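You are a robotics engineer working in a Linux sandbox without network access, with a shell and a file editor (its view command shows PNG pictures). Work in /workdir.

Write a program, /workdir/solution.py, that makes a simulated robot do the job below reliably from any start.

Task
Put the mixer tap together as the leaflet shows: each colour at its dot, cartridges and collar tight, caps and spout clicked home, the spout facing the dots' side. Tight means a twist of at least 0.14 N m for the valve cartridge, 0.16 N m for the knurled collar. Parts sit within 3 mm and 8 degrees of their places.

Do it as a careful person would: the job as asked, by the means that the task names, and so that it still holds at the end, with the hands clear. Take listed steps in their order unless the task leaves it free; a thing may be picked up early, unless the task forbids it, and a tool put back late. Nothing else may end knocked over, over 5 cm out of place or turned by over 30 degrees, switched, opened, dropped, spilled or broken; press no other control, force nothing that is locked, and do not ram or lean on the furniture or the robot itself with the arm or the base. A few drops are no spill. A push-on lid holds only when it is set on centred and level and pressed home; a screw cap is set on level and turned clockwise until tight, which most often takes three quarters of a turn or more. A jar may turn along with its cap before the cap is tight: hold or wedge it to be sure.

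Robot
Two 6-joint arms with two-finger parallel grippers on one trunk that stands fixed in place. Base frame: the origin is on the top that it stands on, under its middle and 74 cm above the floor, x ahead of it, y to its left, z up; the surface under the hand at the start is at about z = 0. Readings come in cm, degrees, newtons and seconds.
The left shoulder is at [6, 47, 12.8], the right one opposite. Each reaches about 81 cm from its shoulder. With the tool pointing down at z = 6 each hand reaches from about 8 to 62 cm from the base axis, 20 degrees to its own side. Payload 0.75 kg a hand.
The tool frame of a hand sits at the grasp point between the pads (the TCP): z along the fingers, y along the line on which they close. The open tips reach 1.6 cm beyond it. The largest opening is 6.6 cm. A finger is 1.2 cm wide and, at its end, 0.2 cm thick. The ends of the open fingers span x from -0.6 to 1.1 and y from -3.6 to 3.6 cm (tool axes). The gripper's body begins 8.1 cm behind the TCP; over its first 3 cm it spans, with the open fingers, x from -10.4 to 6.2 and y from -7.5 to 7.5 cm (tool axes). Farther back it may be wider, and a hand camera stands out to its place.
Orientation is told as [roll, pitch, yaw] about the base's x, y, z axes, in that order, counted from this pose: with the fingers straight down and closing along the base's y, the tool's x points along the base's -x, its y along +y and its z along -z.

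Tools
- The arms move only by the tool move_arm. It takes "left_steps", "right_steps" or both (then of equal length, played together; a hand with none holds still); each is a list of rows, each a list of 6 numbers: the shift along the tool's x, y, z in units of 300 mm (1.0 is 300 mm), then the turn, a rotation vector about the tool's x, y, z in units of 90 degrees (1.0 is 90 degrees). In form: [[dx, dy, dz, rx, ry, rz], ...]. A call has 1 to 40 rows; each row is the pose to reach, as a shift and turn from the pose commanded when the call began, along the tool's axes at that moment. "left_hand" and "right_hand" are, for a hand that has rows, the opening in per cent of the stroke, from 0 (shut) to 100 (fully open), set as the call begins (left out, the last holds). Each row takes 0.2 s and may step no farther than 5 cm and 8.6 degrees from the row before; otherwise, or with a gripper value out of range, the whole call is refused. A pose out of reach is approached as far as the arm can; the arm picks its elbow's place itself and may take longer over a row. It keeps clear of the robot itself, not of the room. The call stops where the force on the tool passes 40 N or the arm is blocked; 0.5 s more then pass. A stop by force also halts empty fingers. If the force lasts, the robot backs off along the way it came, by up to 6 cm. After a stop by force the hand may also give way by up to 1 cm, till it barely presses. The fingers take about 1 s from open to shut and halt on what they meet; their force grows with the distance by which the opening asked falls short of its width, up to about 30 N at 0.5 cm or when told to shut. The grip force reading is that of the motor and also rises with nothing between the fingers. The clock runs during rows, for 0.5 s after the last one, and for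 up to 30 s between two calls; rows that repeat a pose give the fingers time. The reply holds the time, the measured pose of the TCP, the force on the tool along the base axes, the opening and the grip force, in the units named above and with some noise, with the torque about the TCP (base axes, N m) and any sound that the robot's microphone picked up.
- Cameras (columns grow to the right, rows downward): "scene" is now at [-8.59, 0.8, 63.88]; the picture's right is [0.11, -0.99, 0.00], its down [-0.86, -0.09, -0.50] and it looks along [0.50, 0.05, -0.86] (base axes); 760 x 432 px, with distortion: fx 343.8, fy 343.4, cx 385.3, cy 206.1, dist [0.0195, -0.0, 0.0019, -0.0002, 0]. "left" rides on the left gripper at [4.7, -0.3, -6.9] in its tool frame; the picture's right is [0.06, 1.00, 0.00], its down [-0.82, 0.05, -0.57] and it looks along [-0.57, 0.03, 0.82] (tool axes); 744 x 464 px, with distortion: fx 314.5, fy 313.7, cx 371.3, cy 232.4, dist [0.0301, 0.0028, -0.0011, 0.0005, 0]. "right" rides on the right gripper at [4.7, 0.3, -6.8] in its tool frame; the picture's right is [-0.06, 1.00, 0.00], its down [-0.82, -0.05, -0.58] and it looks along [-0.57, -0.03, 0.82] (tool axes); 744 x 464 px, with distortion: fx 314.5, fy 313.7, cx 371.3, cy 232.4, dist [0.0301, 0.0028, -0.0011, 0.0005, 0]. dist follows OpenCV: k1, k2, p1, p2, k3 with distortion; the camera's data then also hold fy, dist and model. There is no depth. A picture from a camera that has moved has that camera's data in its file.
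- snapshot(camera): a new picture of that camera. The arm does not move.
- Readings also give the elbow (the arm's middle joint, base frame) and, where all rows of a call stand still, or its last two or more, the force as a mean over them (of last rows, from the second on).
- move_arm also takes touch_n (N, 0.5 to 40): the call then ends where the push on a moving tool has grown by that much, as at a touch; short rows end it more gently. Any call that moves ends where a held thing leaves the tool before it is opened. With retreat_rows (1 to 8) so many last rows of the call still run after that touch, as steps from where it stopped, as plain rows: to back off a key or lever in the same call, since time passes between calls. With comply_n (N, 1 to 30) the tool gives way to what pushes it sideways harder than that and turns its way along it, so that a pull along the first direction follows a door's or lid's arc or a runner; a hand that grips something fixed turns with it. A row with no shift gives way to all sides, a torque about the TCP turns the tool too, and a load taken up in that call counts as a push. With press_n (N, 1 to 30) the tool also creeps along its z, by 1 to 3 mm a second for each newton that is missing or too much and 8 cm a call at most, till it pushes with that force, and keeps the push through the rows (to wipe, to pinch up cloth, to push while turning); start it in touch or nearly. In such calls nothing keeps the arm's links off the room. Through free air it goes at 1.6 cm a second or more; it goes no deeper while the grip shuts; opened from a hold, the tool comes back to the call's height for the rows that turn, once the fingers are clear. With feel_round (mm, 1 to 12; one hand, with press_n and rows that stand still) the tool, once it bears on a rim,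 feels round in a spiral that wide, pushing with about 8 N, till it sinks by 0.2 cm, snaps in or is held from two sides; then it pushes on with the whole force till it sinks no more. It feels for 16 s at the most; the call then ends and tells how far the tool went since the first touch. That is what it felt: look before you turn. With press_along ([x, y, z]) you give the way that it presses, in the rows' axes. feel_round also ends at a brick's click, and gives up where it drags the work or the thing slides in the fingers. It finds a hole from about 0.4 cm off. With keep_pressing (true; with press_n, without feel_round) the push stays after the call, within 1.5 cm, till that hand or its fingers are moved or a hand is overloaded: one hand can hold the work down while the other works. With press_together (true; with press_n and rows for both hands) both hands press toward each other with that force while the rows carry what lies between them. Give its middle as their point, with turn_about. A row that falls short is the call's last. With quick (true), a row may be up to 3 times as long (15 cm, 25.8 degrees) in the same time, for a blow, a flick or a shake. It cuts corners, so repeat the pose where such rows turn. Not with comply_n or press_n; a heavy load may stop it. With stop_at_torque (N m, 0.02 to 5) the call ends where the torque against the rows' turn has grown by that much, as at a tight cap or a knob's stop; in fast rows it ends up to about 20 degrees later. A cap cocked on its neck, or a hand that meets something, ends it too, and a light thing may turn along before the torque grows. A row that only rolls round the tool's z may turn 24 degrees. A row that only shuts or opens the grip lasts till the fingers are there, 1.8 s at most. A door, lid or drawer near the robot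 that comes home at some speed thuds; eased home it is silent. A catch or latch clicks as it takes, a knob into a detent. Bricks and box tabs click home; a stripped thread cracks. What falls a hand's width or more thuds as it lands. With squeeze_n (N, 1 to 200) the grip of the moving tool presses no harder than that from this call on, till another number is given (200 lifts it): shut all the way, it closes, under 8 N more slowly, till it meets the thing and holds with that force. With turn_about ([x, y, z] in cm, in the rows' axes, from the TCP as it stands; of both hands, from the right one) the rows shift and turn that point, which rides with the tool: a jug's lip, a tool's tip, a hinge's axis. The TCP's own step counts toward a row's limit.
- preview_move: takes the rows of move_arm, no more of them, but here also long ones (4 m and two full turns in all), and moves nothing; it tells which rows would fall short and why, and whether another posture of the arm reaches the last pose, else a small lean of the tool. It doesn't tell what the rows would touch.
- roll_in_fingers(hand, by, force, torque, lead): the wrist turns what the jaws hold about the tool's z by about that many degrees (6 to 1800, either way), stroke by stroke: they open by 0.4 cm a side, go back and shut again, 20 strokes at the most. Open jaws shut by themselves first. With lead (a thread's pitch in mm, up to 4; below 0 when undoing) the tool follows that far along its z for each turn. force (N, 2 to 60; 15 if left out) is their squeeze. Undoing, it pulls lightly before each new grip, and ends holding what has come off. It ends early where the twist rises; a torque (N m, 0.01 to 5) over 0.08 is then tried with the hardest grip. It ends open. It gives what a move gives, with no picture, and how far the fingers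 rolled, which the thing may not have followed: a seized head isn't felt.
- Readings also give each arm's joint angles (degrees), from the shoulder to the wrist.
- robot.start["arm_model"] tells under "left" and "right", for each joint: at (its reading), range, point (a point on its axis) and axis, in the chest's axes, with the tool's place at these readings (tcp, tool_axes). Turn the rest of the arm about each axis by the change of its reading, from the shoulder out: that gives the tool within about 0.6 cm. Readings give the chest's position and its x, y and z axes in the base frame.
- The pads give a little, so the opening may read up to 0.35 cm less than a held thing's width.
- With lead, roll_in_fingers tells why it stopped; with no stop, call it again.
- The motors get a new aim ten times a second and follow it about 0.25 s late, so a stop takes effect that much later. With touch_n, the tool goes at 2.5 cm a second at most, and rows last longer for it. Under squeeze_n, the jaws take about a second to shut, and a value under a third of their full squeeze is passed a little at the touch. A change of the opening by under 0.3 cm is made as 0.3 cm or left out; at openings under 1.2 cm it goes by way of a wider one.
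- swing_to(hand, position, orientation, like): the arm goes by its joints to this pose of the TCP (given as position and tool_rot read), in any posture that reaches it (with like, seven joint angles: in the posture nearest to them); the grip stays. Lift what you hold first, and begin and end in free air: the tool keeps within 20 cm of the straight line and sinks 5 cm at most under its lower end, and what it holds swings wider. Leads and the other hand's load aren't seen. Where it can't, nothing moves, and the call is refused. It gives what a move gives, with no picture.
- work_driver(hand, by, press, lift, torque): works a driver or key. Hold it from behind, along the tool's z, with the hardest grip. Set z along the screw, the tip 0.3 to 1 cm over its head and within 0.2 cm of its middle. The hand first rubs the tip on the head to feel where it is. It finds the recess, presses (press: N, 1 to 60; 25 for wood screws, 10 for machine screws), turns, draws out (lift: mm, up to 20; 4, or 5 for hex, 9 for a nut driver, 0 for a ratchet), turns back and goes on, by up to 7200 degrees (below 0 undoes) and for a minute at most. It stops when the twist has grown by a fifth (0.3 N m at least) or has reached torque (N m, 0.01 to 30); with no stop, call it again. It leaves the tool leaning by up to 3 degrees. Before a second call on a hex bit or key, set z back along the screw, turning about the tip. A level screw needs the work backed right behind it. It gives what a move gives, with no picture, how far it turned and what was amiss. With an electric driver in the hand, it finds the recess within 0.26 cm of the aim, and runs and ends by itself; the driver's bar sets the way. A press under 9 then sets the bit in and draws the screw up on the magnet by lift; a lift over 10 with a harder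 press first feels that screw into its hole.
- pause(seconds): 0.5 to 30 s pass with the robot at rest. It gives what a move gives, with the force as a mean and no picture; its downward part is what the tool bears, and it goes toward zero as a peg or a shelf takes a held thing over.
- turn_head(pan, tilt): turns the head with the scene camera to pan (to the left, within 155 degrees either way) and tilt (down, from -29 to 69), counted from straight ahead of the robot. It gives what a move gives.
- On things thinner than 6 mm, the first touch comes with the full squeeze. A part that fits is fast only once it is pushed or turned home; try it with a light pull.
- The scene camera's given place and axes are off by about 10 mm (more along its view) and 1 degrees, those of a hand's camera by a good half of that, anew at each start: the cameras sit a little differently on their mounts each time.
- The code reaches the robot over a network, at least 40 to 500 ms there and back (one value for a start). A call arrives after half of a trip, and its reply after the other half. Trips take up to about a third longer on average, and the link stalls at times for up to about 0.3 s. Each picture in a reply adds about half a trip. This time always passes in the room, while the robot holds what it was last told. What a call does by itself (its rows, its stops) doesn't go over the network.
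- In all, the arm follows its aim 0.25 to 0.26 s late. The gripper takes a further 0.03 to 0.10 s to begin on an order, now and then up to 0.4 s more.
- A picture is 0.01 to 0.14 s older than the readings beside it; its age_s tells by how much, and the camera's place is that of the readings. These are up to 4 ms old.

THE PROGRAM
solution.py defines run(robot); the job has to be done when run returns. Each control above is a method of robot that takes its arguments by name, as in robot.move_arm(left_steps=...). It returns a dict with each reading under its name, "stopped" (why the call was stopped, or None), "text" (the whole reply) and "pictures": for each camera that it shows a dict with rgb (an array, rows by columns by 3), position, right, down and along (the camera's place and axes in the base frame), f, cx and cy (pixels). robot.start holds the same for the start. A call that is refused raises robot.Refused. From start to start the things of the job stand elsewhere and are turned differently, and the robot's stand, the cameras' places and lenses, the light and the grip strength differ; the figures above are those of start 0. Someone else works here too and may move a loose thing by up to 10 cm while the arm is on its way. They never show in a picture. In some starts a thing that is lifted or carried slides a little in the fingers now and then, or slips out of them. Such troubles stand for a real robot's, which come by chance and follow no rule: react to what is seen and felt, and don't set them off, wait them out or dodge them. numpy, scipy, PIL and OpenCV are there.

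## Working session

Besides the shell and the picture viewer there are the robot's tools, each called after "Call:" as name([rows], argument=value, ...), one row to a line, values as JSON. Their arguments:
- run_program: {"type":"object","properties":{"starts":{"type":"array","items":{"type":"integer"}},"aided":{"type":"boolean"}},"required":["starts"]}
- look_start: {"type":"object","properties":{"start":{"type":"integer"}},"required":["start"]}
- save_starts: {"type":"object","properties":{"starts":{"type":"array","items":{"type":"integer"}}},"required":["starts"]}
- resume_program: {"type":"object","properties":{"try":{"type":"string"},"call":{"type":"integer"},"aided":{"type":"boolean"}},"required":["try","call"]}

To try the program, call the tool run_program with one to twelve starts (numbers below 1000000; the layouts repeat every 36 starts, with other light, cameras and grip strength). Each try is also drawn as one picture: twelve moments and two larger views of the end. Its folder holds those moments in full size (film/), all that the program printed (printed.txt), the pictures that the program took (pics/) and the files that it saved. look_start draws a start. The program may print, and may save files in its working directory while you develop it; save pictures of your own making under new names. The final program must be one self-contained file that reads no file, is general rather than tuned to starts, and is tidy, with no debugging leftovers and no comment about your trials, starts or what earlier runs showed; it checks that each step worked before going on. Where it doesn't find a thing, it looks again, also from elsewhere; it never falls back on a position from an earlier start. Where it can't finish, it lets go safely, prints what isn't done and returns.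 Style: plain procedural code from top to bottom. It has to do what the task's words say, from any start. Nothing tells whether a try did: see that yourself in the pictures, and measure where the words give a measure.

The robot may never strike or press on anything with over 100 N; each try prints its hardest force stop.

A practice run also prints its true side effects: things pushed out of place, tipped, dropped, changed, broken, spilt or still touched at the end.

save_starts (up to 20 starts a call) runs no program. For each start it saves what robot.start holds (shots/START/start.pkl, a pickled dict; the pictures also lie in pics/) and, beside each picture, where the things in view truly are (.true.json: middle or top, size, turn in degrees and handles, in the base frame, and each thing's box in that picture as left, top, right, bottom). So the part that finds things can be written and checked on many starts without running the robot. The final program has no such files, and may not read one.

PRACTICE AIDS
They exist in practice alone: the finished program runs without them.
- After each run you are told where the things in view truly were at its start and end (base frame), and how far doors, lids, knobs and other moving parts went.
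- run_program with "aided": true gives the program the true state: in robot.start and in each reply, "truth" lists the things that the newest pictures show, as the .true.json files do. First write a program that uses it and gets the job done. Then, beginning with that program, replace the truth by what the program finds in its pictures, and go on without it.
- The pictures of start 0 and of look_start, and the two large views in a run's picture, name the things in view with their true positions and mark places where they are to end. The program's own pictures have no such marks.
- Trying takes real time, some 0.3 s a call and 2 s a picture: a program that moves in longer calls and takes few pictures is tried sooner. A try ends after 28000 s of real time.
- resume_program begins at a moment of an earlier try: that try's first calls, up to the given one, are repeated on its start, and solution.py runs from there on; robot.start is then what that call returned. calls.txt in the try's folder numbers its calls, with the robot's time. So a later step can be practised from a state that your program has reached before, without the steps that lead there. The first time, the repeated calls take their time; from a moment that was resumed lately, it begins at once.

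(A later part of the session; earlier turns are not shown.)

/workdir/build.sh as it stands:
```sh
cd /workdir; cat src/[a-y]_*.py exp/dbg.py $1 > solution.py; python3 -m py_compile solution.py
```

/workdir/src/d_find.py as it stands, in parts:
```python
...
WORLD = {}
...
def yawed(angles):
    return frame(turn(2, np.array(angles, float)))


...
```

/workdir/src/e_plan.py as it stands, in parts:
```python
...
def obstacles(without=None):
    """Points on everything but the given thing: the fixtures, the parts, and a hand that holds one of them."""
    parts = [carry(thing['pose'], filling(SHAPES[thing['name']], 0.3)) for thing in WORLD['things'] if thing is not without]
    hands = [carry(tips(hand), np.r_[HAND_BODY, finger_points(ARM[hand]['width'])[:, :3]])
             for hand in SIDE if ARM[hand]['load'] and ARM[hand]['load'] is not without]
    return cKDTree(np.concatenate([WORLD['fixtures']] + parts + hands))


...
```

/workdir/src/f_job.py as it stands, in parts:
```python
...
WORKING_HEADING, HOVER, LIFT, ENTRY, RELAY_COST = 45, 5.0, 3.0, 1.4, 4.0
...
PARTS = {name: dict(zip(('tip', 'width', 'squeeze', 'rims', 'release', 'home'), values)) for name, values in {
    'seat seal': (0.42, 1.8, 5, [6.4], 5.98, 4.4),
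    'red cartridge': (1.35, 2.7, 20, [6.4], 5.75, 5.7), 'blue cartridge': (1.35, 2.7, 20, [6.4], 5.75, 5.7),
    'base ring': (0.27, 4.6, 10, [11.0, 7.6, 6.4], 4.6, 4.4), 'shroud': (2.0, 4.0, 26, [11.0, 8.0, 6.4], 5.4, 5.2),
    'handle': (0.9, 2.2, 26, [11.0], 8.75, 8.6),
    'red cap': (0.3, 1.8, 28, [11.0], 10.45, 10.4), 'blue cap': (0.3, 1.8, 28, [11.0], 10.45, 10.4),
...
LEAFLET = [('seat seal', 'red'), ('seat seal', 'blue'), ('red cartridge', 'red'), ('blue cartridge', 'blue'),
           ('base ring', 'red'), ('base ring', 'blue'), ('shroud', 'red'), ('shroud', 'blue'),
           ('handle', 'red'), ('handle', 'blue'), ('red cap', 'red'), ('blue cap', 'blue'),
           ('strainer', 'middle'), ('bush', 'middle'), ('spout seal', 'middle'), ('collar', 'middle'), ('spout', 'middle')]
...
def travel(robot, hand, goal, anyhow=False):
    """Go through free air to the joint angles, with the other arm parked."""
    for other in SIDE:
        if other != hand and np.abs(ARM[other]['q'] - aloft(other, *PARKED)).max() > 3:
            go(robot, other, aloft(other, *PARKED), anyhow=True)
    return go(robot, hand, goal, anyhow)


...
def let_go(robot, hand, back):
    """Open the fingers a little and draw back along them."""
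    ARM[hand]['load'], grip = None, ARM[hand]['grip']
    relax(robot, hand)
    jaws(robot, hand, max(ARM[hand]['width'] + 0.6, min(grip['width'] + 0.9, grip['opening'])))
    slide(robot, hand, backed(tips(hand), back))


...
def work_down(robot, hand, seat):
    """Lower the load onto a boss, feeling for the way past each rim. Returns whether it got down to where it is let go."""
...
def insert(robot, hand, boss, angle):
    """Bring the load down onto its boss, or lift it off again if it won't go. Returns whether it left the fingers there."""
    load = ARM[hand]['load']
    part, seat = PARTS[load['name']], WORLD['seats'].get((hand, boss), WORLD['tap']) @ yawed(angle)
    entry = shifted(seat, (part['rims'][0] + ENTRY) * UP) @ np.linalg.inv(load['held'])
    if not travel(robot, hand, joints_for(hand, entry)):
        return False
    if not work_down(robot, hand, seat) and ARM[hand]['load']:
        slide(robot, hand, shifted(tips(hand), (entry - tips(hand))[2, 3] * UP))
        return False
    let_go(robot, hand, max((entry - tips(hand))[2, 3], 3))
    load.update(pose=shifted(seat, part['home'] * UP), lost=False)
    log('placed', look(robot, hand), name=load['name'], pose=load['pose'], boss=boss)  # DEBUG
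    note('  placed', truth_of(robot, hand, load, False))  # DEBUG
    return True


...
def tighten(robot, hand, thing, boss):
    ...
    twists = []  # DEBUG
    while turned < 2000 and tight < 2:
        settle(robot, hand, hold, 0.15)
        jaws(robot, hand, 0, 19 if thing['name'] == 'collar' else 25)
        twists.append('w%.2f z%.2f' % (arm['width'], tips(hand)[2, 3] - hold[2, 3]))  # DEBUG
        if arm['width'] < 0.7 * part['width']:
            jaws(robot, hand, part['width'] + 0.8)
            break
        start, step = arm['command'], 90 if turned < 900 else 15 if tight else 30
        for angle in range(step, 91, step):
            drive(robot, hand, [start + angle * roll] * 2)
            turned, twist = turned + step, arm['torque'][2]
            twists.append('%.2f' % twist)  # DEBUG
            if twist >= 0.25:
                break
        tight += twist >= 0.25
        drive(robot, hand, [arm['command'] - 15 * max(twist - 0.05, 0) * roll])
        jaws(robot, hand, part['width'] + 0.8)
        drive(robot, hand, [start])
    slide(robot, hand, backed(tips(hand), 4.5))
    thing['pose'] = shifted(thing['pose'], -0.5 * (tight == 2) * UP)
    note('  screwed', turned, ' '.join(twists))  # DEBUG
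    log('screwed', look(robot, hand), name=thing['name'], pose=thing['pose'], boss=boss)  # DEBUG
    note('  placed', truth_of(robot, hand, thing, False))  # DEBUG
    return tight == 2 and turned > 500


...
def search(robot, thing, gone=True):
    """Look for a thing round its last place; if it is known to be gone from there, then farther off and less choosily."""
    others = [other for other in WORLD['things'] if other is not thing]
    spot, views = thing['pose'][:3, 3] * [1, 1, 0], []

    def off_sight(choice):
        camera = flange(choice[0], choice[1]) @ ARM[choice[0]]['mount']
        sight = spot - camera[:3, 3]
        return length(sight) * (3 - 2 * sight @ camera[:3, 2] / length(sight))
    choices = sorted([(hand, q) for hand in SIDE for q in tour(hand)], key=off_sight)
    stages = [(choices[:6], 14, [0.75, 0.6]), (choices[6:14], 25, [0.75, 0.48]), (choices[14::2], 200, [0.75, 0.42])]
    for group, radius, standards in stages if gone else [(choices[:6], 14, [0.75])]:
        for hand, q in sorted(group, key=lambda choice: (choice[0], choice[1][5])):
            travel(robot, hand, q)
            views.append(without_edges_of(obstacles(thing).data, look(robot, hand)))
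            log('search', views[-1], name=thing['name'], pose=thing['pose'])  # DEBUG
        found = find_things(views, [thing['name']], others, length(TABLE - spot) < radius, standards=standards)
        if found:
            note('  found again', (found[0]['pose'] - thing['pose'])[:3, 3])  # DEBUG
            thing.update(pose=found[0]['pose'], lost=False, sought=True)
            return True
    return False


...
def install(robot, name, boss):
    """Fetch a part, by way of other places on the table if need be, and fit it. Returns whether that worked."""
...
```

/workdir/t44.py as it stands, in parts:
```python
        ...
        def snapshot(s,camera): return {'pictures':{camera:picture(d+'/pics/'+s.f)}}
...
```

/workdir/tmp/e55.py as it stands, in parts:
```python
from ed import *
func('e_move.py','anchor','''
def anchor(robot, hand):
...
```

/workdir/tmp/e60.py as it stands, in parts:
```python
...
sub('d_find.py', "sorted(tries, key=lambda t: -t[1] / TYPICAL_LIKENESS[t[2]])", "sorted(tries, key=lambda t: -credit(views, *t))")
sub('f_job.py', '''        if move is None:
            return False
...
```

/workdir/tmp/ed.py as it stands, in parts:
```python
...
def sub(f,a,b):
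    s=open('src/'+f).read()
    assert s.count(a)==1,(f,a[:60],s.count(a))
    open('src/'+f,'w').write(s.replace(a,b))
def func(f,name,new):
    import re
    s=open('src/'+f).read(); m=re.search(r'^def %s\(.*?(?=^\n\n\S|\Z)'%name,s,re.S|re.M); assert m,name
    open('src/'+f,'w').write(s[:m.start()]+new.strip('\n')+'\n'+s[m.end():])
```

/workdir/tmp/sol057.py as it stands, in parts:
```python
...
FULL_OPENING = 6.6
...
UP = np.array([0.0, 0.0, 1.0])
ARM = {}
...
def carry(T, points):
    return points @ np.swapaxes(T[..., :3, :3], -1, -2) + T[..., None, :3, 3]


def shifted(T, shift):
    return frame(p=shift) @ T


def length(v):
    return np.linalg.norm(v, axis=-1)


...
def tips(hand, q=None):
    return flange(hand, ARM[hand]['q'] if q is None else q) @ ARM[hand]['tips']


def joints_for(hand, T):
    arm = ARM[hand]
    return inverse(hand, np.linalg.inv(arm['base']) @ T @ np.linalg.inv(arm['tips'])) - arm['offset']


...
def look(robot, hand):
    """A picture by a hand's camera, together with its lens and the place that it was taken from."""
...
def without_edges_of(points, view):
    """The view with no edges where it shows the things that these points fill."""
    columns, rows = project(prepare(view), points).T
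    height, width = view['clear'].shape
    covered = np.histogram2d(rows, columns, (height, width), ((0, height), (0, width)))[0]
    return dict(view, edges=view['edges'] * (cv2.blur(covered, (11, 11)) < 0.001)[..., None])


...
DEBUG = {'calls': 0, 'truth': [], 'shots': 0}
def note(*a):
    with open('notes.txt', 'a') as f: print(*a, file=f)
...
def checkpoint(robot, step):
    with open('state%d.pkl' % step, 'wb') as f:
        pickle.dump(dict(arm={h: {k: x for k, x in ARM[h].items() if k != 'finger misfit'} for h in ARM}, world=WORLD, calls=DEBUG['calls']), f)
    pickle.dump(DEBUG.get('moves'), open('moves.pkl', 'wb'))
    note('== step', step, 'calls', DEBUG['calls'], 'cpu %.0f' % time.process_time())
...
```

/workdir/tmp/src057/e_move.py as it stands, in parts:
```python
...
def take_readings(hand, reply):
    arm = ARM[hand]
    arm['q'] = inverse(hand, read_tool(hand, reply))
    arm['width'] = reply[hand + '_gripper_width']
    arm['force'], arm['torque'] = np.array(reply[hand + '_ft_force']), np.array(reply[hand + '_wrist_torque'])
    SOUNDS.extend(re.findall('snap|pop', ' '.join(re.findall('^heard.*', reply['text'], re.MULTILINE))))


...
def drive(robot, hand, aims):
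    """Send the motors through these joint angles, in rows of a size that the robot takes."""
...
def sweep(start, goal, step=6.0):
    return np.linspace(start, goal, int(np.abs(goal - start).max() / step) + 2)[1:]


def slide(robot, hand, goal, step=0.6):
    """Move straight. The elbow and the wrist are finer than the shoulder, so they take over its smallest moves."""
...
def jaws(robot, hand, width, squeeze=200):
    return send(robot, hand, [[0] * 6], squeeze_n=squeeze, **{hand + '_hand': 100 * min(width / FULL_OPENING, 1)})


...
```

View /workdir/tmp/m.png

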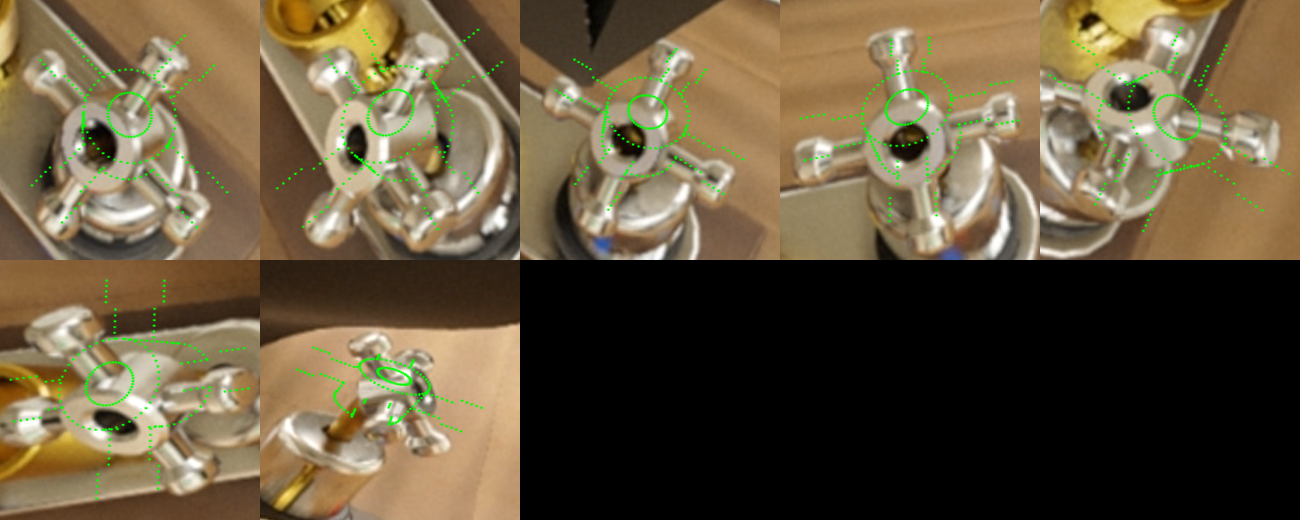

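```bash
cd /workdir && cat > tmp/e61.py <<'EOF'
from ed import *
func('e_move.py', 'send', '''
def heed_slip(robot, hand):
    """The load has slipped: either the fingers have caught it again by a thinner part, or it lies somewhere below them."""
    arm, load = ARM[hand], ARM[hand]['load']
    take_readings(hand, robot.pause(seconds=1.5))
    note('  DROPPED', load['name'], (tips(hand) @ load['held'])[:3, 3], ARM[hand]['width'], DEBUG['calls'])  # DEBUG
    if arm['width'] > 0.3:
        lower = shifted(load['held'], 2 * UP)
        load.update(width=arm['width'], held=lower, gripped=lower)
    else:
        load['pose'] = shifted(load['pose'], (tips(hand) @ load['held'] - load['pose'])[:3, 3] * [1, 1, 0])
        load['lost'], arm['load'] = True, None


def send(robot, hand, steps, **options):
    """One call of move_arm. Returns whether it ran to its end, without a slip."""
    arm, reply = ARM[hand], robot.move_arm(**{hand + '_steps': steps}, **options)
    take_readings(hand, reply)
    slipped = arm['load'] and ('left the tool' in reply['text'] or arm['width'] < 0.5 * arm['load']['width'])
    if slipped:
        heed_slip(robot, hand)
    if reply['stopped'] or 'out of reach' in reply['text']:
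        note('STOP', hand, [l for l in reply['text'].splitlines() if l.startswith(('stopped', 'out'))])  # DEBUG
        arm['command'] = arm['q']
        return False
    return not slipped
''')
sub('f_job.py', '''    if not travel(robot, hand, joints_for(hand, entry)):
        return False
    if not work_down(robot, hand, seat) and ARM[hand]['load']:
        slide(robot, hand, shifted(tips(hand), (entry - tips(hand))[2, 3] * UP))
        return False
    let_go(''', '''    down = travel(robot, hand, joints_for(hand, entry)) and work_down(robot, hand, seat)
    there = length((tips(hand) - entry)[:2, 3]) < 2.5
    if there and not down and ARM[hand]['load']:
        slide(robot, hand, shifted(tips(hand), max((entry - tips(hand))[2, 3], 0) * UP))
    if not down and (ARM[hand]['load'] or not there):
        return False
    let_go(''')
sub('f_job.py', '''            travel(robot, hand, q)
            views.append(without_edges_of(obstacles(thing).data, look(robot, hand)))
''', '''            travel(robot, hand, q)
            if ARM[hand]['width'] < FULL_OPENING - 0.3:
                jaws(robot, hand, FULL_OPENING)
            view = look(robot, hand)
            views.append(view if thing['name'] == 'spout' else without_edges_of(obstacles(thing).data, view))
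''')
sub('f_job.py', '''        start, step = arm['command'], 90 if turned < 900 else 15 if tight else 30
        for angle in range(step, 91, step):
            drive(robot, hand, [start + angle * roll] * 2)
            turned, twist = turned + step, arm['torque'][2]
            twists.append('%.2f' % twist)  # DEBUG
            if twist >= 0.25:
                break
        tight += twist >= 0.25
''', '''        start, step, twist = arm['command'], 90 if turned < 900 else 18, 0
        for angle in range(step, 91, step):
            drive(robot, hand, [start + angle * roll] * 2)
            turned, before, twist = turned + step, twist, arm['torque'][2]
            twists.append('%.2f' % twist)  # DEBUG
            if twist >= 0.25 or before >= 0.18:  # a twist that stays just short of the mark means that the fingers slip
                tight += 1 if twist >= 0.25 else 0.5
                break
''')
sub('f_job.py', "-0.5 * (tight == 2) * UP)", "-0.5 * (tight >= 2) * UP)")
sub('f_job.py', "return tight == 2 and turned > 500", "return tight >= 2 and turned > 500")
EOF
PYTHONPATH=tmp python3 tmp/e61.py
cat > exp/stress.py <<'EOF'

def work(robot, first):
    rng = np.random.default_rng(int(abs(WORLD['tap'][0, 3]) * 1e4))
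    real_insert, real_follow, armed = insert, follow, {}
    def dropping(robot, hand, path):
        load = ARM[hand]['load']
        if armed.get('at') is None or not load: return real_follow(robot, hand, path)
        fine = np.concatenate([sweep(a, b, 0.5) for a, b in zip([ARM[hand]['q']] + list(path), path)])
        d = length(tips(hand, fine)[:, :3, 3] - armed['goal'])
        if d.min() > armed['at']: return real_follow(robot, hand, path)
        real_follow(robot, hand, sweep(ARM[hand]['q'], fine[(d <= armed['at']).argmax()]))
        armed['at'] = None
        if not ARM[hand]['load']: return False
        ARM[hand]['load'] = None
        jaws(robot, hand, ARM[hand]['grip']['width'] + 0.6); robot.pause(seconds=1.5); jaws(robot, hand, 0, 5); robot.snapshot(camera='scene')
        key = load['name'].split()[-1]
        note('  TEST DROP', load['name'], (np.linalg.inv(WORLD['tap']) @ tips(hand) @ load['held'])[:3, 3], [(carry(np.linalg.inv(WORLD['tap']), np.array([t['centre']]))[0], t['tilt']) for t in DEBUG['truth'] if t['name'].split()[-1] == key], DEBUG['calls'])
        ARM[hand]['load'] = load; heed_slip(robot, hand)
        return False
    def spoil(robot, hand, boss, angle):
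        if armed.pop('due', False):
            load = ARM[hand]['load']; seat = WORLD['seats'][hand, boss] @ yawed(angle)
            armed['goal'] = (shifted(seat, (PARTS[load['name']]['rims'][0] + ENTRY) * UP) @ np.linalg.inv(load['held']))[:3, 3]
            armed['at'] = rng.uniform(0.6, 7) if rng.random() < 0.5 else rng.uniform(5, length(tips(hand)[:3, 3] - armed['goal']))
        done = real_insert(robot, hand, boss, angle); armed['at'] = None
        return done
    globals().update(insert=spoil, follow=dropping)
    for step, (name, boss) in enumerate(LEAFLET[:-1]):
        armed['due'] = 'cartridge' not in name or rng.random() < 0.4
        if not install(robot, name, boss):
            note('  NOT DONE', name, boss); print('Not done', name, boss)
            for thing in WORLD['things']:
                if thing['name'] == name and (thing.get('lost') or thing.get('sought')): thing['fitted'] = True
        checkpoint(robot, step + 1)
EOF
sh build.sh exp/stress.py; python3 - <<'EOF'
import re,glob
import numpy as np
S={}
for f in glob.glob('/workdir/runs/05[67]*/notes.txt')+glob.glob('/workdir/runs/061*/notes.txt'):
    n=None
    for l in open(f):
        if not l.startswith((' ','=','STOP','seat l','seat r','swivel','survey')): n=' '.join(l.split()[:2])
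        if l.startswith('  in place'): S.setdefault(re.sub(' (red|blue|middle)$','',n),[]).append([float(l.split()[2]),float(l.split()[4])])
for n in S: print(n,len(S[n]),np.percentile(np.array(S[n])[:,0],[0,3,10,50]).round(2),np.percentile(np.array(S[n])[:,1],[50,100]).round(2))
EOF
```

```text
seat seal 71 [0.18 0.23 0.28 0.41] [0.34 0.45]
base ring 68 [0.3  0.34 0.36 0.48] [0.38 0.6 ]
shroud 66 [0.41 0.42 0.44 0.53] [0.41 0.53]
handle 65 [0.33 0.34 0.38 0.43] [0.26 0.38]
strainer 30 [0.21 0.22 0.24 0.34] [0.4 0.7]
bush 30 [0.61 0.62 0.63 0.68] [0.38 0.44]
spout seal 26 [0.44 0.45 0.48 0.68] [0.49 0.76]
```

```bash
cd /workdir && sed -i "s/        lower = shifted(load\['held'\], 2 \* UP)/        hanging = shifted(load['held'], 2 * UP)/; s/held=lower, gripped=lower)/held=hanging, gripped=hanging)/" src/e_move.py && sh build.sh exp/stress.py && grep -n "hanging" src/e_move.py
```

```text
32:        hanging = shifted(load['held'], 2 * UP)
33:        load.update(width=arm['width'], held=hanging, gripped=hanging)
```

Call:
run_program(starts=[6,8,9,10,11,12,13,14,16,17], aided=true)

```text
start 6: the program ran to its end; ended at 10415 s after 5084 calls; force stops 0; side effects: mixer strainer on the floor; picture: runs/062_start6/film.png
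truly, at the start (base frame, cm): seat seal middle [14.9, 4.5, 0.4], turned -93.0 degrees; base ring middle [21.8, 41.6, 0.4], turned -54.0 degrees; valve shroud middle [51.1, 42.6, 1.7], turned -102.0 degrees; cross handle middle [36.7, 47.2, 0.8], turned -89.0 degrees; seat seal middle [11.2, -8.2, 0.4], turned -156.0 degrees; base ring middle [54.4, -29.6, 0.4], turned -170.0 degrees; valve shroud middle [46.7, -8.0, 1.7], turned -141.0 degrees; cross handle middle [10.3, -29.6, 0.8], turned -75.0 degrees; flow strainer middle [23.5, 19.9, 0.4], turned -87.0 degrees; spout bush middle [44.2, 15.8, 0.7], turned 31.0 degrees; spout seal middle [20.4, 26.1, 0.4], turned -137.0 degrees; valve cartridge middle [36.9, 24.1, 1.4], turned 22.0 degrees; index cap middle [26.9, -17.8, 0.6], turned -58.0 degrees; valve cartridge middle [50.0, 34.0, 1.4], turned 49.0 degrees; index cap middle [29.3, 30.0, 0.6], turned -9.0 degrees; knurled collar middle [37.7, 36.3, 0.9], turned -76.0 degrees
truly, at the end (base frame, cm): seat seal middle [30.6, 8.3, 2.8], turned -139.0 degrees; base ring middle [34.5, 10.5, 4.8], turned 95.0 degrees; valve shroud middle [34.0, 10.9, 9.4], turned -68.0 degrees; cross handle middle [44.7, 16.6, 0.8], turned 80.0 degrees; seat seal middle [28.5, -19.0, 0.4], turned -114.0 degrees; base ring middle [34.5, -4.5, 4.8], turned -132.0 degrees; valve shroud middle [50.7, -15.8, 2.0], turned -9.0 degrees; cross handle middle [34.5, -4.5, 8.9], turned 180.0 degrees; spout bush middle [40.2, 10.2, 0.7], turned 136.0 degrees; valve cartridge middle [34.5, 10.5, 8.1], turned -54.0 degrees; index cap middle [19.8, 4.5, 0.6], turned -149.0 degrees; valve cartridge middle [34.5, -4.5, 8.1], turned 10.0 degrees; index cap middle [34.5, -4.5, 10.9], turned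 -129.0 degrees; knurled collar middle [34.6, 3.0, 8.3], turned -59.0 degrees; tap spout middle [45.0, -23.5, 7.7], turned 0.0 degrees; mixer tap leaflet middle [61.6, 0.7, 13.3], turned -89.0 degrees
Not done seat seal red
Not done seat seal blue
Not done shroud blue
Not done red cap red
Not done bush middle
Not done collar middle

start 8: the program ran to its end; ended at 4589 s after 2620 calls; force stops 0; side effects: none; picture: runs/062_start8/film.png
truly, at the start (base frame, cm): seat seal middle [19.2, 11.8, 0.4], turned -80.0 degrees; base ring middle [60.5, 34.6, 0.4], turned 81.0 degrees; valve shroud middle [46.9, 7.8, 1.7], turned 132.0 degrees; cross handle middle [19.1, 39.5, 0.8], turned -159.0 degrees; seat seal middle [43.0, -9.2, 0.4], turned 136.0 degrees; base ring middle [18.7, -35.0, 0.4], turned 112.0 degrees; valve shroud middle [24.5, -22.0, 1.7], turned -116.0 degrees; cross handle middle [21.1, -8.4, 0.8], turned -23.0 degrees; flow strainer middle [44.5, 1.1, 0.4], turned -56.0 degrees; spout bush middle [13.7, -19.5, 0.7], turned 123.0 degrees; spout seal middle [11.6, 21.1, 0.4], turned 117.0 degrees; valve cartridge middle [49.0, 18.3, 1.4], turned -118.0 degrees; index cap middle [35.0, -17.1, 0.6], turned 115.0 degrees; valve cartridge middle [49.4, 27.9, 1.4], turned -140.0 degrees; index cap middle [21.9, 22.8, 0.6], turned -110.0 degrees; knurled collar middle [30.3, 24.6, 0.9], turned 96.0 degrees
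truly, at the end (base frame, cm): base ring middle [34.5, 10.5, 4.8], turned 86.0 degrees; valve shroud middle [34.5, 10.5, 6.9], turned -30.0 degrees; cross handle middle [34.5, 10.5, 9.4], turned 179.0 degrees; base ring middle [34.5, -4.5, 4.8], turned -168.0 degrees; valve shroud middle [34.4, -4.6, 6.9], turned 104.0 degrees; cross handle middle [34.5, -4.5, 9.4], turned 91.0 degrees; flow strainer middle [34.6, 3.0, 4.8], turned 165.0 degrees; spout bush middle [34.5, 3.0, 5.9], turned -17.0 degrees; spout seal middle [34.4, 3.0, 7.0], turned 2.0 degrees; index cap middle [34.5, -4.5, 10.9], turned -105.0 degrees; knurled collar middle [34.5, 3.0, 7.1], turned 33.0 degrees; tap spout middle [45.0, -23.5, 7.7], turned 0.0 degrees; mixer tap leaflet middle [63.4, 3.0, 13.3], turned -90.0 degrees
Not done red cap red

start 9: the program ran to its end; ended at 4876 s after 2718 calls; force stops 0; side effects: none; picture: runs/062_start9/film.png
truly, at the start (base frame, cm): seat seal middle [29.3, 44.8, 0.4], turned 54.0 degrees; base ring middle [6.8, 12.9, 0.4], turned 96.0 degrees; valve shroud middle [24.2, 25.2, 1.7], turned -104.0 degrees; cross handle middle [37.2, 21.6, 0.8], turned -60.0 degrees; seat seal middle [25.1, -18.8, 0.4], turned -74.0 degrees; base ring middle [44.7, -10.5, 0.4], turned -144.0 degrees; valve shroud middle [23.1, -1.2, 1.7], turned -109.0 degrees; cross handle middle [23.2, -11.5, 0.8], turned 65.0 degrees; flow strainer middle [39.8, 28.5, 0.4], turned 98.0 degrees; spout bush middle [52.3, -21.6, 0.7], turned -45.0 degrees; spout seal middle [24.6, 17.2, 0.4], turned -100.0 degrees; valve cartridge middle [43.6, 12.3, 1.4], turned -48.0 degrees; index cap middle [11.6, -12.5, 0.6], turned 91.0 degrees; valve cartridge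 middle [53.3, 30.4, 1.4], turned 97.0 degrees; index cap middle [20.5, 15.3, 0.6], turned -92.0 degrees; knurled collar middle [28.1, 36.5, 0.9], turned -55.0 degrees
truly, at the end (base frame, cm): 
Not done seat seal red
Not done red cartridge red
Not done red cap red
Not done blue cap blue
Not done bush middle

start 10: the program ran to its end; ended at 4290 s after 2127 calls; force stops 0; side effects: none; picture: runs/062_start10/film.png
truly, at the start (base frame, cm): seat seal middle [44.0, 4.6, 0.4], turned -106.0 degrees; base ring middle [25.4, 16.5, 0.4], turned 70.0 degrees; valve shroud middle [10.2, 9.0, 1.7], turned 98.0 degrees; cross handle middle [22.8, 34.8, 0.8], turned 157.0 degrees; seat seal middle [17.1, -11.9, 0.4], turned -167.0 degrees; base ring middle [21.9, -5.9, 0.4], turned -67.0 degrees; valve shroud middle [37.5, -14.5, 1.7], turned -76.0 degrees; cross handle middle [33.5, -24.7, 0.8], turned -93.0 degrees; flow strainer middle [48.5, 2.4, 0.4], turned 149.0 degrees; spout bush middle [21.5, -16.9, 0.7], turned -99.0 degrees; spout seal middle [31.2, 50.8, 0.4], turned 162.0 degrees; valve cartridge middle [48.7, 27.8, 1.4], turned -110.0 degrees; index cap middle [15.7, -18.6, 0.6], turned 78.0 degrees; valve cartridge middle [48.2, 42.1, 1.4], turned -58.0 degrees; index cap middle [19.7, 24.2, 0.6], turned -169.0 degrees; knurled collar middle [38.7, 39.9, 0.9], turned 106.0 degrees
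truly, at the end (base frame, cm): base ring middle [34.5, 10.4, 4.8], turned -127.0 degrees; valve shroud middle [34.5, 10.5, 6.9], turned 62.0 degrees; cross handle middle [34.5, 10.6, 9.4], turned 165.0 degrees; base ring middle [34.5, -4.5, 4.8], turned -100.0 degrees; valve shroud middle [34.6, -4.4, 6.9], turned -92.0 degrees; cross handle middle [34.5, -4.5, 9.4], turned 91.0 degrees; flow strainer middle [34.6, 3.0, 4.8], turned 104.0 degrees; spout bush middle [34.6, 3.0, 5.9], turned 45.0 degrees; spout seal middle [43.5, 26.2, 1.6], turned 139.0 degrees; index cap middle [34.5, 10.5, 10.9], turned 49.0 degrees; index cap middle [34.5, -4.5, 11.0], turned 122.0 degrees; knurled collar middle [34.5, 3.0, 7.1], turned 94.0 degrees; tap spout middle [45.0, -23.4, 7.7], turned 0.0 degrees; mixer tap leaflet middle [63.4, 3.0, 13.3], turned -90.0 degrees
Not done spout seal middle

start 11: the program ran to its end; ended at 4330 s after 2145 calls; force stops 0; side effects: none; picture: runs/062_start11/film.png
truly, at the start (base frame, cm): seat seal middle [18.0, 13.8, 0.4], turned 168.0 degrees; base ring middle [20.4, 45.8, 0.4], turned -176.0 degrees; valve shroud middle [49.3, 15.9, 1.7], turned 160.0 degrees; cross handle middle [10.9, 26.6, 0.8], turned -100.0 degrees; seat seal middle [38.8, -16.4, 0.4], turned -142.0 degrees; base ring middle [24.7, -9.2, 0.4], turned -149.0 degrees; valve shroud middle [17.2, -10.5, 1.7], turned 113.0 degrees; cross handle middle [37.0, -34.7, 0.8], turned -7.0 degrees; flow strainer middle [18.9, -3.0, 0.4], turned -92.0 degrees; spout bush middle [32.6, -24.5, 0.7], turned -134.0 degrees; spout seal middle [37.9, 34.1, 0.4], turned 150.0 degrees; valve cartridge middle [41.0, 13.8, 1.4], turned -119.0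 degrees; index cap middle [24.4, -19.8, 0.6], turned -109.0 degrees; valve cartridge middle [50.7, 23.0, 1.4], turned -95.0 degrees; index cap middle [28.0, 20.6, 0.6], turned 144.0 degrees; knurled collar middle [36.5, 28.1, 0.9], turned -1.0 degrees
truly, at the end (base frame, cm): base ring middle [34.6, 10.5, 4.8], turned -137.0 degrees; valve shroud middle [34.6, 10.5, 6.9], turned 161.0 degrees; cross handle middle [34.5, 10.5, 9.4], turned -90.0 degrees; base ring middle [34.5, -4.5, 4.8], turned -83.0 degrees; valve shroud middle [5.0, -4.6, 1.9], turned 42.0 degrees; cross handle middle [34.5, -4.5, 8.9], turned 180.0 degrees; flow strainer middle [34.5, 3.1, 4.8], turned -50.0 degrees; spout bush middle [34.6, 2.9, 5.9], turned -90.0 degrees; spout seal middle [34.5, 3.1, 7.0], turned 178.0 degrees; index cap middle [34.5, 10.5, 11.0], turned -174.0 degrees; valve cartridge middle [34.5, -4.5, 8.1], turned -25.0 degrees; index cap middle [34.5, -4.5, 10.9], turned -90.0 degrees; knurled collar middle [34.5, 3.0, 7.1], turned -73.0 degrees; tap spout middle [45.0, -23.4, 7.7], turned 0.0 degrees; mixer tap leaflet middle [63.4, 3.0, 13.3], turned -90.0 degrees
Not done shroud blue

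start 12: the program ran to its end; ended at 3806 s after 2150 calls; force stops 0; side effects: mixer bush on the floor; mixer valve1 was dropped, not set down; mixer handle1 was dropped, not set down; mixer shroud1 was dropped, not set down; mixer shroud0 was dropped, not set down; picture: runs/062_start12/film.png
truly, at the start (base frame, cm): seat seal middle [14.0, 9.3, 0.4], turned -15.0 degrees; base ring middle [-2.7, 30.6, 0.4], turned 141.0 degrees; valve shroud middle [8.0, 7.4, 1.7], turned -11.0 degrees; cross handle middle [25.0, 35.5, 0.8], turned 15.0 degrees; seat seal middle [37.6, -11.6, 0.4], turned 120.0 degrees; base ring middle [21.3, -20.4, 0.4], turned -83.0 degrees; valve shroud middle [33.3, -33.6, 1.7], turned -3.0 degrees; cross handle middle [11.5, -22.9, 0.8], turned 72.0 degrees; flow strainer middle [0.2, 20.4, 0.4], turned -159.0 degrees; spout bush middle [11.0, -12.8, 0.7], turned 118.0 degrees; spout seal middle [39.5, -3.2, 0.4], turned -156.0 degrees; valve cartridge middle [39.7, 8.0, 1.4], turned 135.0 degrees; index cap middle [27.9, -27.0, 0.6], turned -5.0 degrees; valve cartridge middle [48.9, 33.0, 1.4], turned -32.0 degrees; index cap middle [18.0, 10.2, 0.6], turned -14.0 degrees; knurled collar middle [29.4, 26.0, 0.9], turned -78.0 degrees
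truly, at the end (base frame, cm): base ring middle [44.9, 14.0, 0.4], turned -41.0 degrees; valve shroud middle [29.5, 5.5, 6.8], turned -72.0 degrees; cross handle middle [29.5, 5.5, 9.3], turned 0.0 degrees; base ring middle [29.6, -9.4, 4.8], turned -118.0 degrees; valve shroud middle [29.6, -9.4, 6.9], turned 106.0 degrees; cross handle middle [29.5, -9.5, 9.4], turned -179.0 degrees; flow strainer middle [29.6, -2.0, 4.8], turned -7.0 degrees; spout seal middle [29.5, -2.1, 5.6], turned 180.0 degrees; index cap middle [29.5, 5.5, 10.9], turned -61.0 degrees; valve cartridge middle [29.5, -9.5, 8.1], turned -160.0 degrees; index cap middle [23.4, -5.0, 0.9], turned -139.0 degrees; knurled collar middle [29.5, -2.0, 7.1], turned -149.0 degrees; tap spout middle [40.0, -28.4, 7.7], turned 0.0 degrees; mixer tap leaflet middle [55.9, -7.5, 13.3], turned -94.0 degrees
Not done blue cap blue
Not done bush middle

start 13: the program ran to its end; ended at 4117 s after 2317 calls; force stops 0; side effects: mixer seal0 on the floor; mixer shroud0 on the floor; picture: runs/062_start13/film.png
truly, at the start (base frame, cm): seat seal middle [25.9, 16.7, 0.4], turned 111.0 degrees; base ring middle [29.4, 40.7, 0.4], turned -95.0 degrees; valve shroud middle [37.6, 45.6, 1.7], turned -164.0 degrees; cross handle middle [33.2, 15.8, 0.8], turned -90.0 degrees; seat seal middle [14.0, -18.9, 0.4], turned 41.0 degrees; base ring middle [24.0, -13.5, 0.4], turned 64.0 degrees; valve shroud middle [45.6, -39.7, 1.7], turned -127.0 degrees; cross handle middle [21.5, -29.8, 0.8], turned -15.0 degrees; flow strainer middle [45.6, -0.1, 0.4], turned -88.0 degrees; spout bush middle [22.0, -20.1, 0.7], turned 53.0 degrees; spout seal middle [8.9, 1.4, 0.4], turned 139.0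 degrees; valve cartridge middle [43.2, 11.9, 1.4], turned 44.0 degrees; index cap middle [39.7, -34.3, 0.6], turned 50.0 degrees; valve cartridge middle [49.0, 29.7, 1.4], turned -113.0 degrees; index cap middle [14.8, 4.4, 0.6], turned 178.0 degrees; knurled collar middle [37.7, 26.3, 0.9], turned 31.0 degrees
truly, at the end (base frame, cm): base ring middle [34.4, 5.5, 4.8], turned 30.0 degrees; cross handle middle [34.5, 5.5, 8.9], turned -90.0 degrees; base ring middle [34.6, -9.4, 4.8], turned -67.0 degrees; valve shroud middle [16.4, -4.7, 2.0], turned -135.0 degrees; cross handle middle [34.5, -9.5, 8.9], turned 90.0 degrees; flow strainer middle [34.6, -2.0, 4.8], turned -32.0 degrees; spout bush middle [26.0, -16.6, 1.3], turned 53.0 degrees; spout seal middle [34.4, -2.1, 6.3], turned 137.0 degrees; valve cartridge middle [34.5, 5.5, 8.1], turned -99.0 degrees; index cap middle [15.7, 41.0, 0.9], turned 134.0 degrees; valve cartridge middle [34.5, -9.5, 8.1], turned 39.0 degrees; index cap middle [34.5, -9.5, 10.9], turned -120.0 degrees; knurled collar middle [34.5, -2.0, 7.1], turned -103.0 degrees; tap spout middle [45.0, -28.5, 7.7], turned 0.0 degrees; mixer tap leaflet middle [63.4, -2.0, 13.3], turned -90.0 degrees
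Not done seat seal red
Not done shroud red
Not done red cap red
Not done bush middle

start 14: the program ran to its end; ended at 4068 s after 2269 calls; force stops 0; side effects: none; picture: runs/062_start14/film.png
truly, at the start (base frame, cm): seat seal middle [18.7, 19.5, 0.4], turned 24.0 degrees; base ring middle [-1.1, 22.7, 0.4], turned 176.0 degrees; valve shroud middle [33.8, -6.6, 1.7], turned 60.0 degrees; cross handle middle [11.8, 10.0, 0.8], turned -68.0 degrees; seat seal middle [36.0, -0.2, 0.4], turned -54.0 degrees; base ring middle [21.4, -29.9, 0.4], turned 150.0 degrees; valve shroud middle [13.0, -28.8, 1.7], turned 35.0 degrees; cross handle middle [21.8, -19.2, 0.8], turned -173.0 degrees; flow strainer middle [17.4, 42.4, 0.4], turned 79.0 degrees; spout bush middle [6.7, -4.7, 0.7], turned -101.0 degrees; spout seal middle [28.6, 20.8, 0.4], turned 166.0 degrees; valve cartridge middle [39.3, 15.8, 1.4], turned -20.0 degrees; index cap middle [14.6, -35.3, 0.6], turned 59.0 degrees; valve cartridge middle [24.1, 26.6, 1.4], turned 12.0 degrees; index cap middle [4.3, 12.0, 0.6], turned -78.0 degrees; knurled collar middle [43.8, 28.2, 0.9], turned 69.0 degrees
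truly, at the end (base frame, cm): base ring middle [24.4, 5.6, 4.8], turned 91.0 degrees; valve shroud middle [28.8, -24.7, 2.0], turned 162.0 degrees; cross handle middle [24.5, 5.5, 8.9], turned 90.0 degrees; seat seal middle [29.6, -6.3, 0.8], turned 30.0 degrees; base ring middle [24.5, -9.4, 4.8], turned 149.0 degrees; valve shroud middle [-3.1, -31.6, 1.7], turned 176.0 degrees; cross handle middle [24.5, -9.5, 8.9], turned 90.0 degrees; flow strainer middle [32.0, 12.8, 0.4], turned -100.0 degrees; spout bush middle [24.5, -2.0, 5.6], turned -150.0 degrees; spout seal middle [24.5, -2.1, 7.0], turned 59.0 degrees; valve cartridge middle [24.5, 5.5, 8.1], turned -76.0 degrees; index cap middle [42.6, 4.4, 0.9], turned -87.0 degrees; valve cartridge middle [24.5, -9.5, 8.1], turned -79.0 degrees; index cap middle [28.4, -6.3, 3.0], turned -22.0 degrees; knurled collar middle [24.5, -2.0, 7.1], turned 165.0 degrees; tap spout middle [35.0, -28.4, 7.7], turned 0.0 degrees
Not done seat seal blue
Not done shroud blue
Not done red cap red
Not done blue cap blue
Not done strainer middle
Not done bush middle

start 16: the program ran to its end; ended at 6507 s after 3190 calls; force stops 0; side effects: none; picture: runs/062_start16/film.png
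truly, at the start (base frame, cm): seat seal middle [12.8, 5.8, 0.4], turned 114.0 degrees; base ring middle [41.2, 16.6, 0.4], turned -171.0 degrees; valve shroud middle [19.6, 11.9, 1.7], turned 63.0 degrees; cross handle middle [23.2, 31.9, 0.8], turned -169.0 degrees; seat seal middle [18.7, -4.6, 0.4], turned -80.0 degrees; base ring middle [15.5, -12.0, 0.4], turned 62.0 degrees; valve shroud middle [20.6, 2.1, 1.7], turned 124.0 degrees; cross handle middle [26.1, -10.1, 0.8], turned -91.0 degrees; flow strainer middle [49.2, 1.3, 0.4], turned 135.0 degrees; spout bush middle [43.6, -35.8, 0.7], turned -42.0 degrees; spout seal middle [47.3, 40.9, 0.4], turned 127.0 degrees; valve cartridge middle [49.2, 17.3, 1.4], turned 133.0 degrees; index cap middle [25.5, -19.5, 0.6], turned 112.0 degrees; valve cartridge middle [48.8, 33.1, 1.4], turned 0.0 degrees; index cap middle [10.8, 17.7, 0.6], turned -98.0 degrees; knurled collar middle [31.4, 23.0, 0.9], turned -50.0 degrees
truly, at the end (base frame, cm): seat seal middle [37.3, 35.9, 0.9], turned -80.0 degrees; base ring middle [51.3, 10.9, 0.4], turned 137.0 degrees; valve shroud middle [34.4, 10.5, 7.3], turned 66.0 degrees; cross handle middle [34.5, 10.5, 9.8], turned -89.0 degrees; base ring middle [13.6, -6.2, 0.4], turned -5.0 degrees; valve shroud middle [34.6, -4.6, 6.1], turned 151.0 degrees; cross handle middle [34.7, -4.8, 8.6], turned 88.0 degrees; flow strainer middle [40.6, 6.0, 0.4], turned 140.0 degrees; spout bush middle [19.1, 3.1, 1.3], turned 90.0 degrees; spout seal middle [50.6, 14.2, 1.2], turned -99.0 degrees; valve cartridge middle [34.5, 10.5, 8.6], turned 30.0 degrees; index cap middle [28.3, 5.3, 0.9], turned 149.0 degrees; valve cartridge middle [39.4, -7.3, 2.3], turned 112.0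 degrees; index cap middle [34.7, -4.7, 9.9], turned 73.0 degrees; knurled collar middle [34.5, 3.0, 7.1], turned -54.0 degrees; tap spout middle [45.0, -23.5, 7.7], turned 0.0 degrees
Not done seat seal red
Not done red cartridge red
Not done blue cartridge blue
Not done red cap red
Not done blue cap blue
Not done strainer middle
Not done bush middle
Not done spout seal middle

start 17: the program ran to its end; ended at 5922 s after 3443 calls; force stops 0; side effects: none; picture: runs/062_start17/film.png
truly, at the start (base frame, cm): seat seal middle [24.2, 26.1, 0.4], turned 156.0 degrees; base ring middle [12.5, 23.3, 0.4], turned 36.0 degrees; valve shroud middle [20.5, 4.5, 1.7], turned 89.0 degrees; cross handle middle [4.8, 9.8, 0.8], turned -99.0 degrees; seat seal middle [31.9, -26.2, 0.4], turned 125.0 degrees; base ring middle [13.5, 12.9, 0.4], turned 53.0 degrees; valve shroud middle [11.4, -19.1, 1.7], turned -166.0 degrees; cross handle middle [8.7, -10.5, 0.8], turned 175.0 degrees; flow strainer middle [40.5, 15.1, 0.4], turned 167.0 degrees; spout bush middle [13.7, -2.6, 0.7], turned -133.0 degrees; spout seal middle [56.5, 28.7, 0.4], turned 179.0 degrees; valve cartridge middle [37.7, 23.3, 1.4], turned -99.0 degrees; index cap middle [23.1, -9.4, 0.6], turned 64.0 degrees; valve cartridge middle [28.8, 50.4, 1.4], turned -157.0 degrees; index cap middle [18.9, 19.4, 0.6], turned 40.0 degrees; knurled collar middle [32.7, 41.5, 0.9], turned -24.0 degrees
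truly, at the end (base frame, cm): base ring middle [29.5, 15.5, 4.8], turned -132.0 degrees; valve shroud middle [29.5, 15.5, 6.9], turned 74.0 degrees; cross handle middle [29.5, 15.6, 9.4], turned 179.0 degrees; base ring middle [29.5, 0.5, 4.8], turned 148.0 degrees; valve shroud middle [29.5, 0.6, 6.9], turned 87.0 degrees; cross handle middle [29.5, 0.5, 9.4], turned 89.0 degrees; flow strainer middle [29.5, 7.9, 4.8], turned -166.0 degrees; spout bush middle [29.5, 7.9, 5.9], turned 160.0 degrees; valve cartridge middle [29.5, 15.5, 8.1], turned -61.0 degrees; index cap middle [40.4, 16.1, 0.6], turned 133.0 degrees; index cap middle [29.5, 0.5, 10.9], turned 90.0 degrees; knurled collar middle [29.4, 8.0, 8.3], turned 150.0 degrees; tap spout middle [40.0, -18.5, 7.7], turned 0.0 degrees; mixer tap leaflet middle [55.1, -2.9, 13.3], turned -91.0 degrees
Not done red cap red
Not done spout seal middle
Not done collar middle
```

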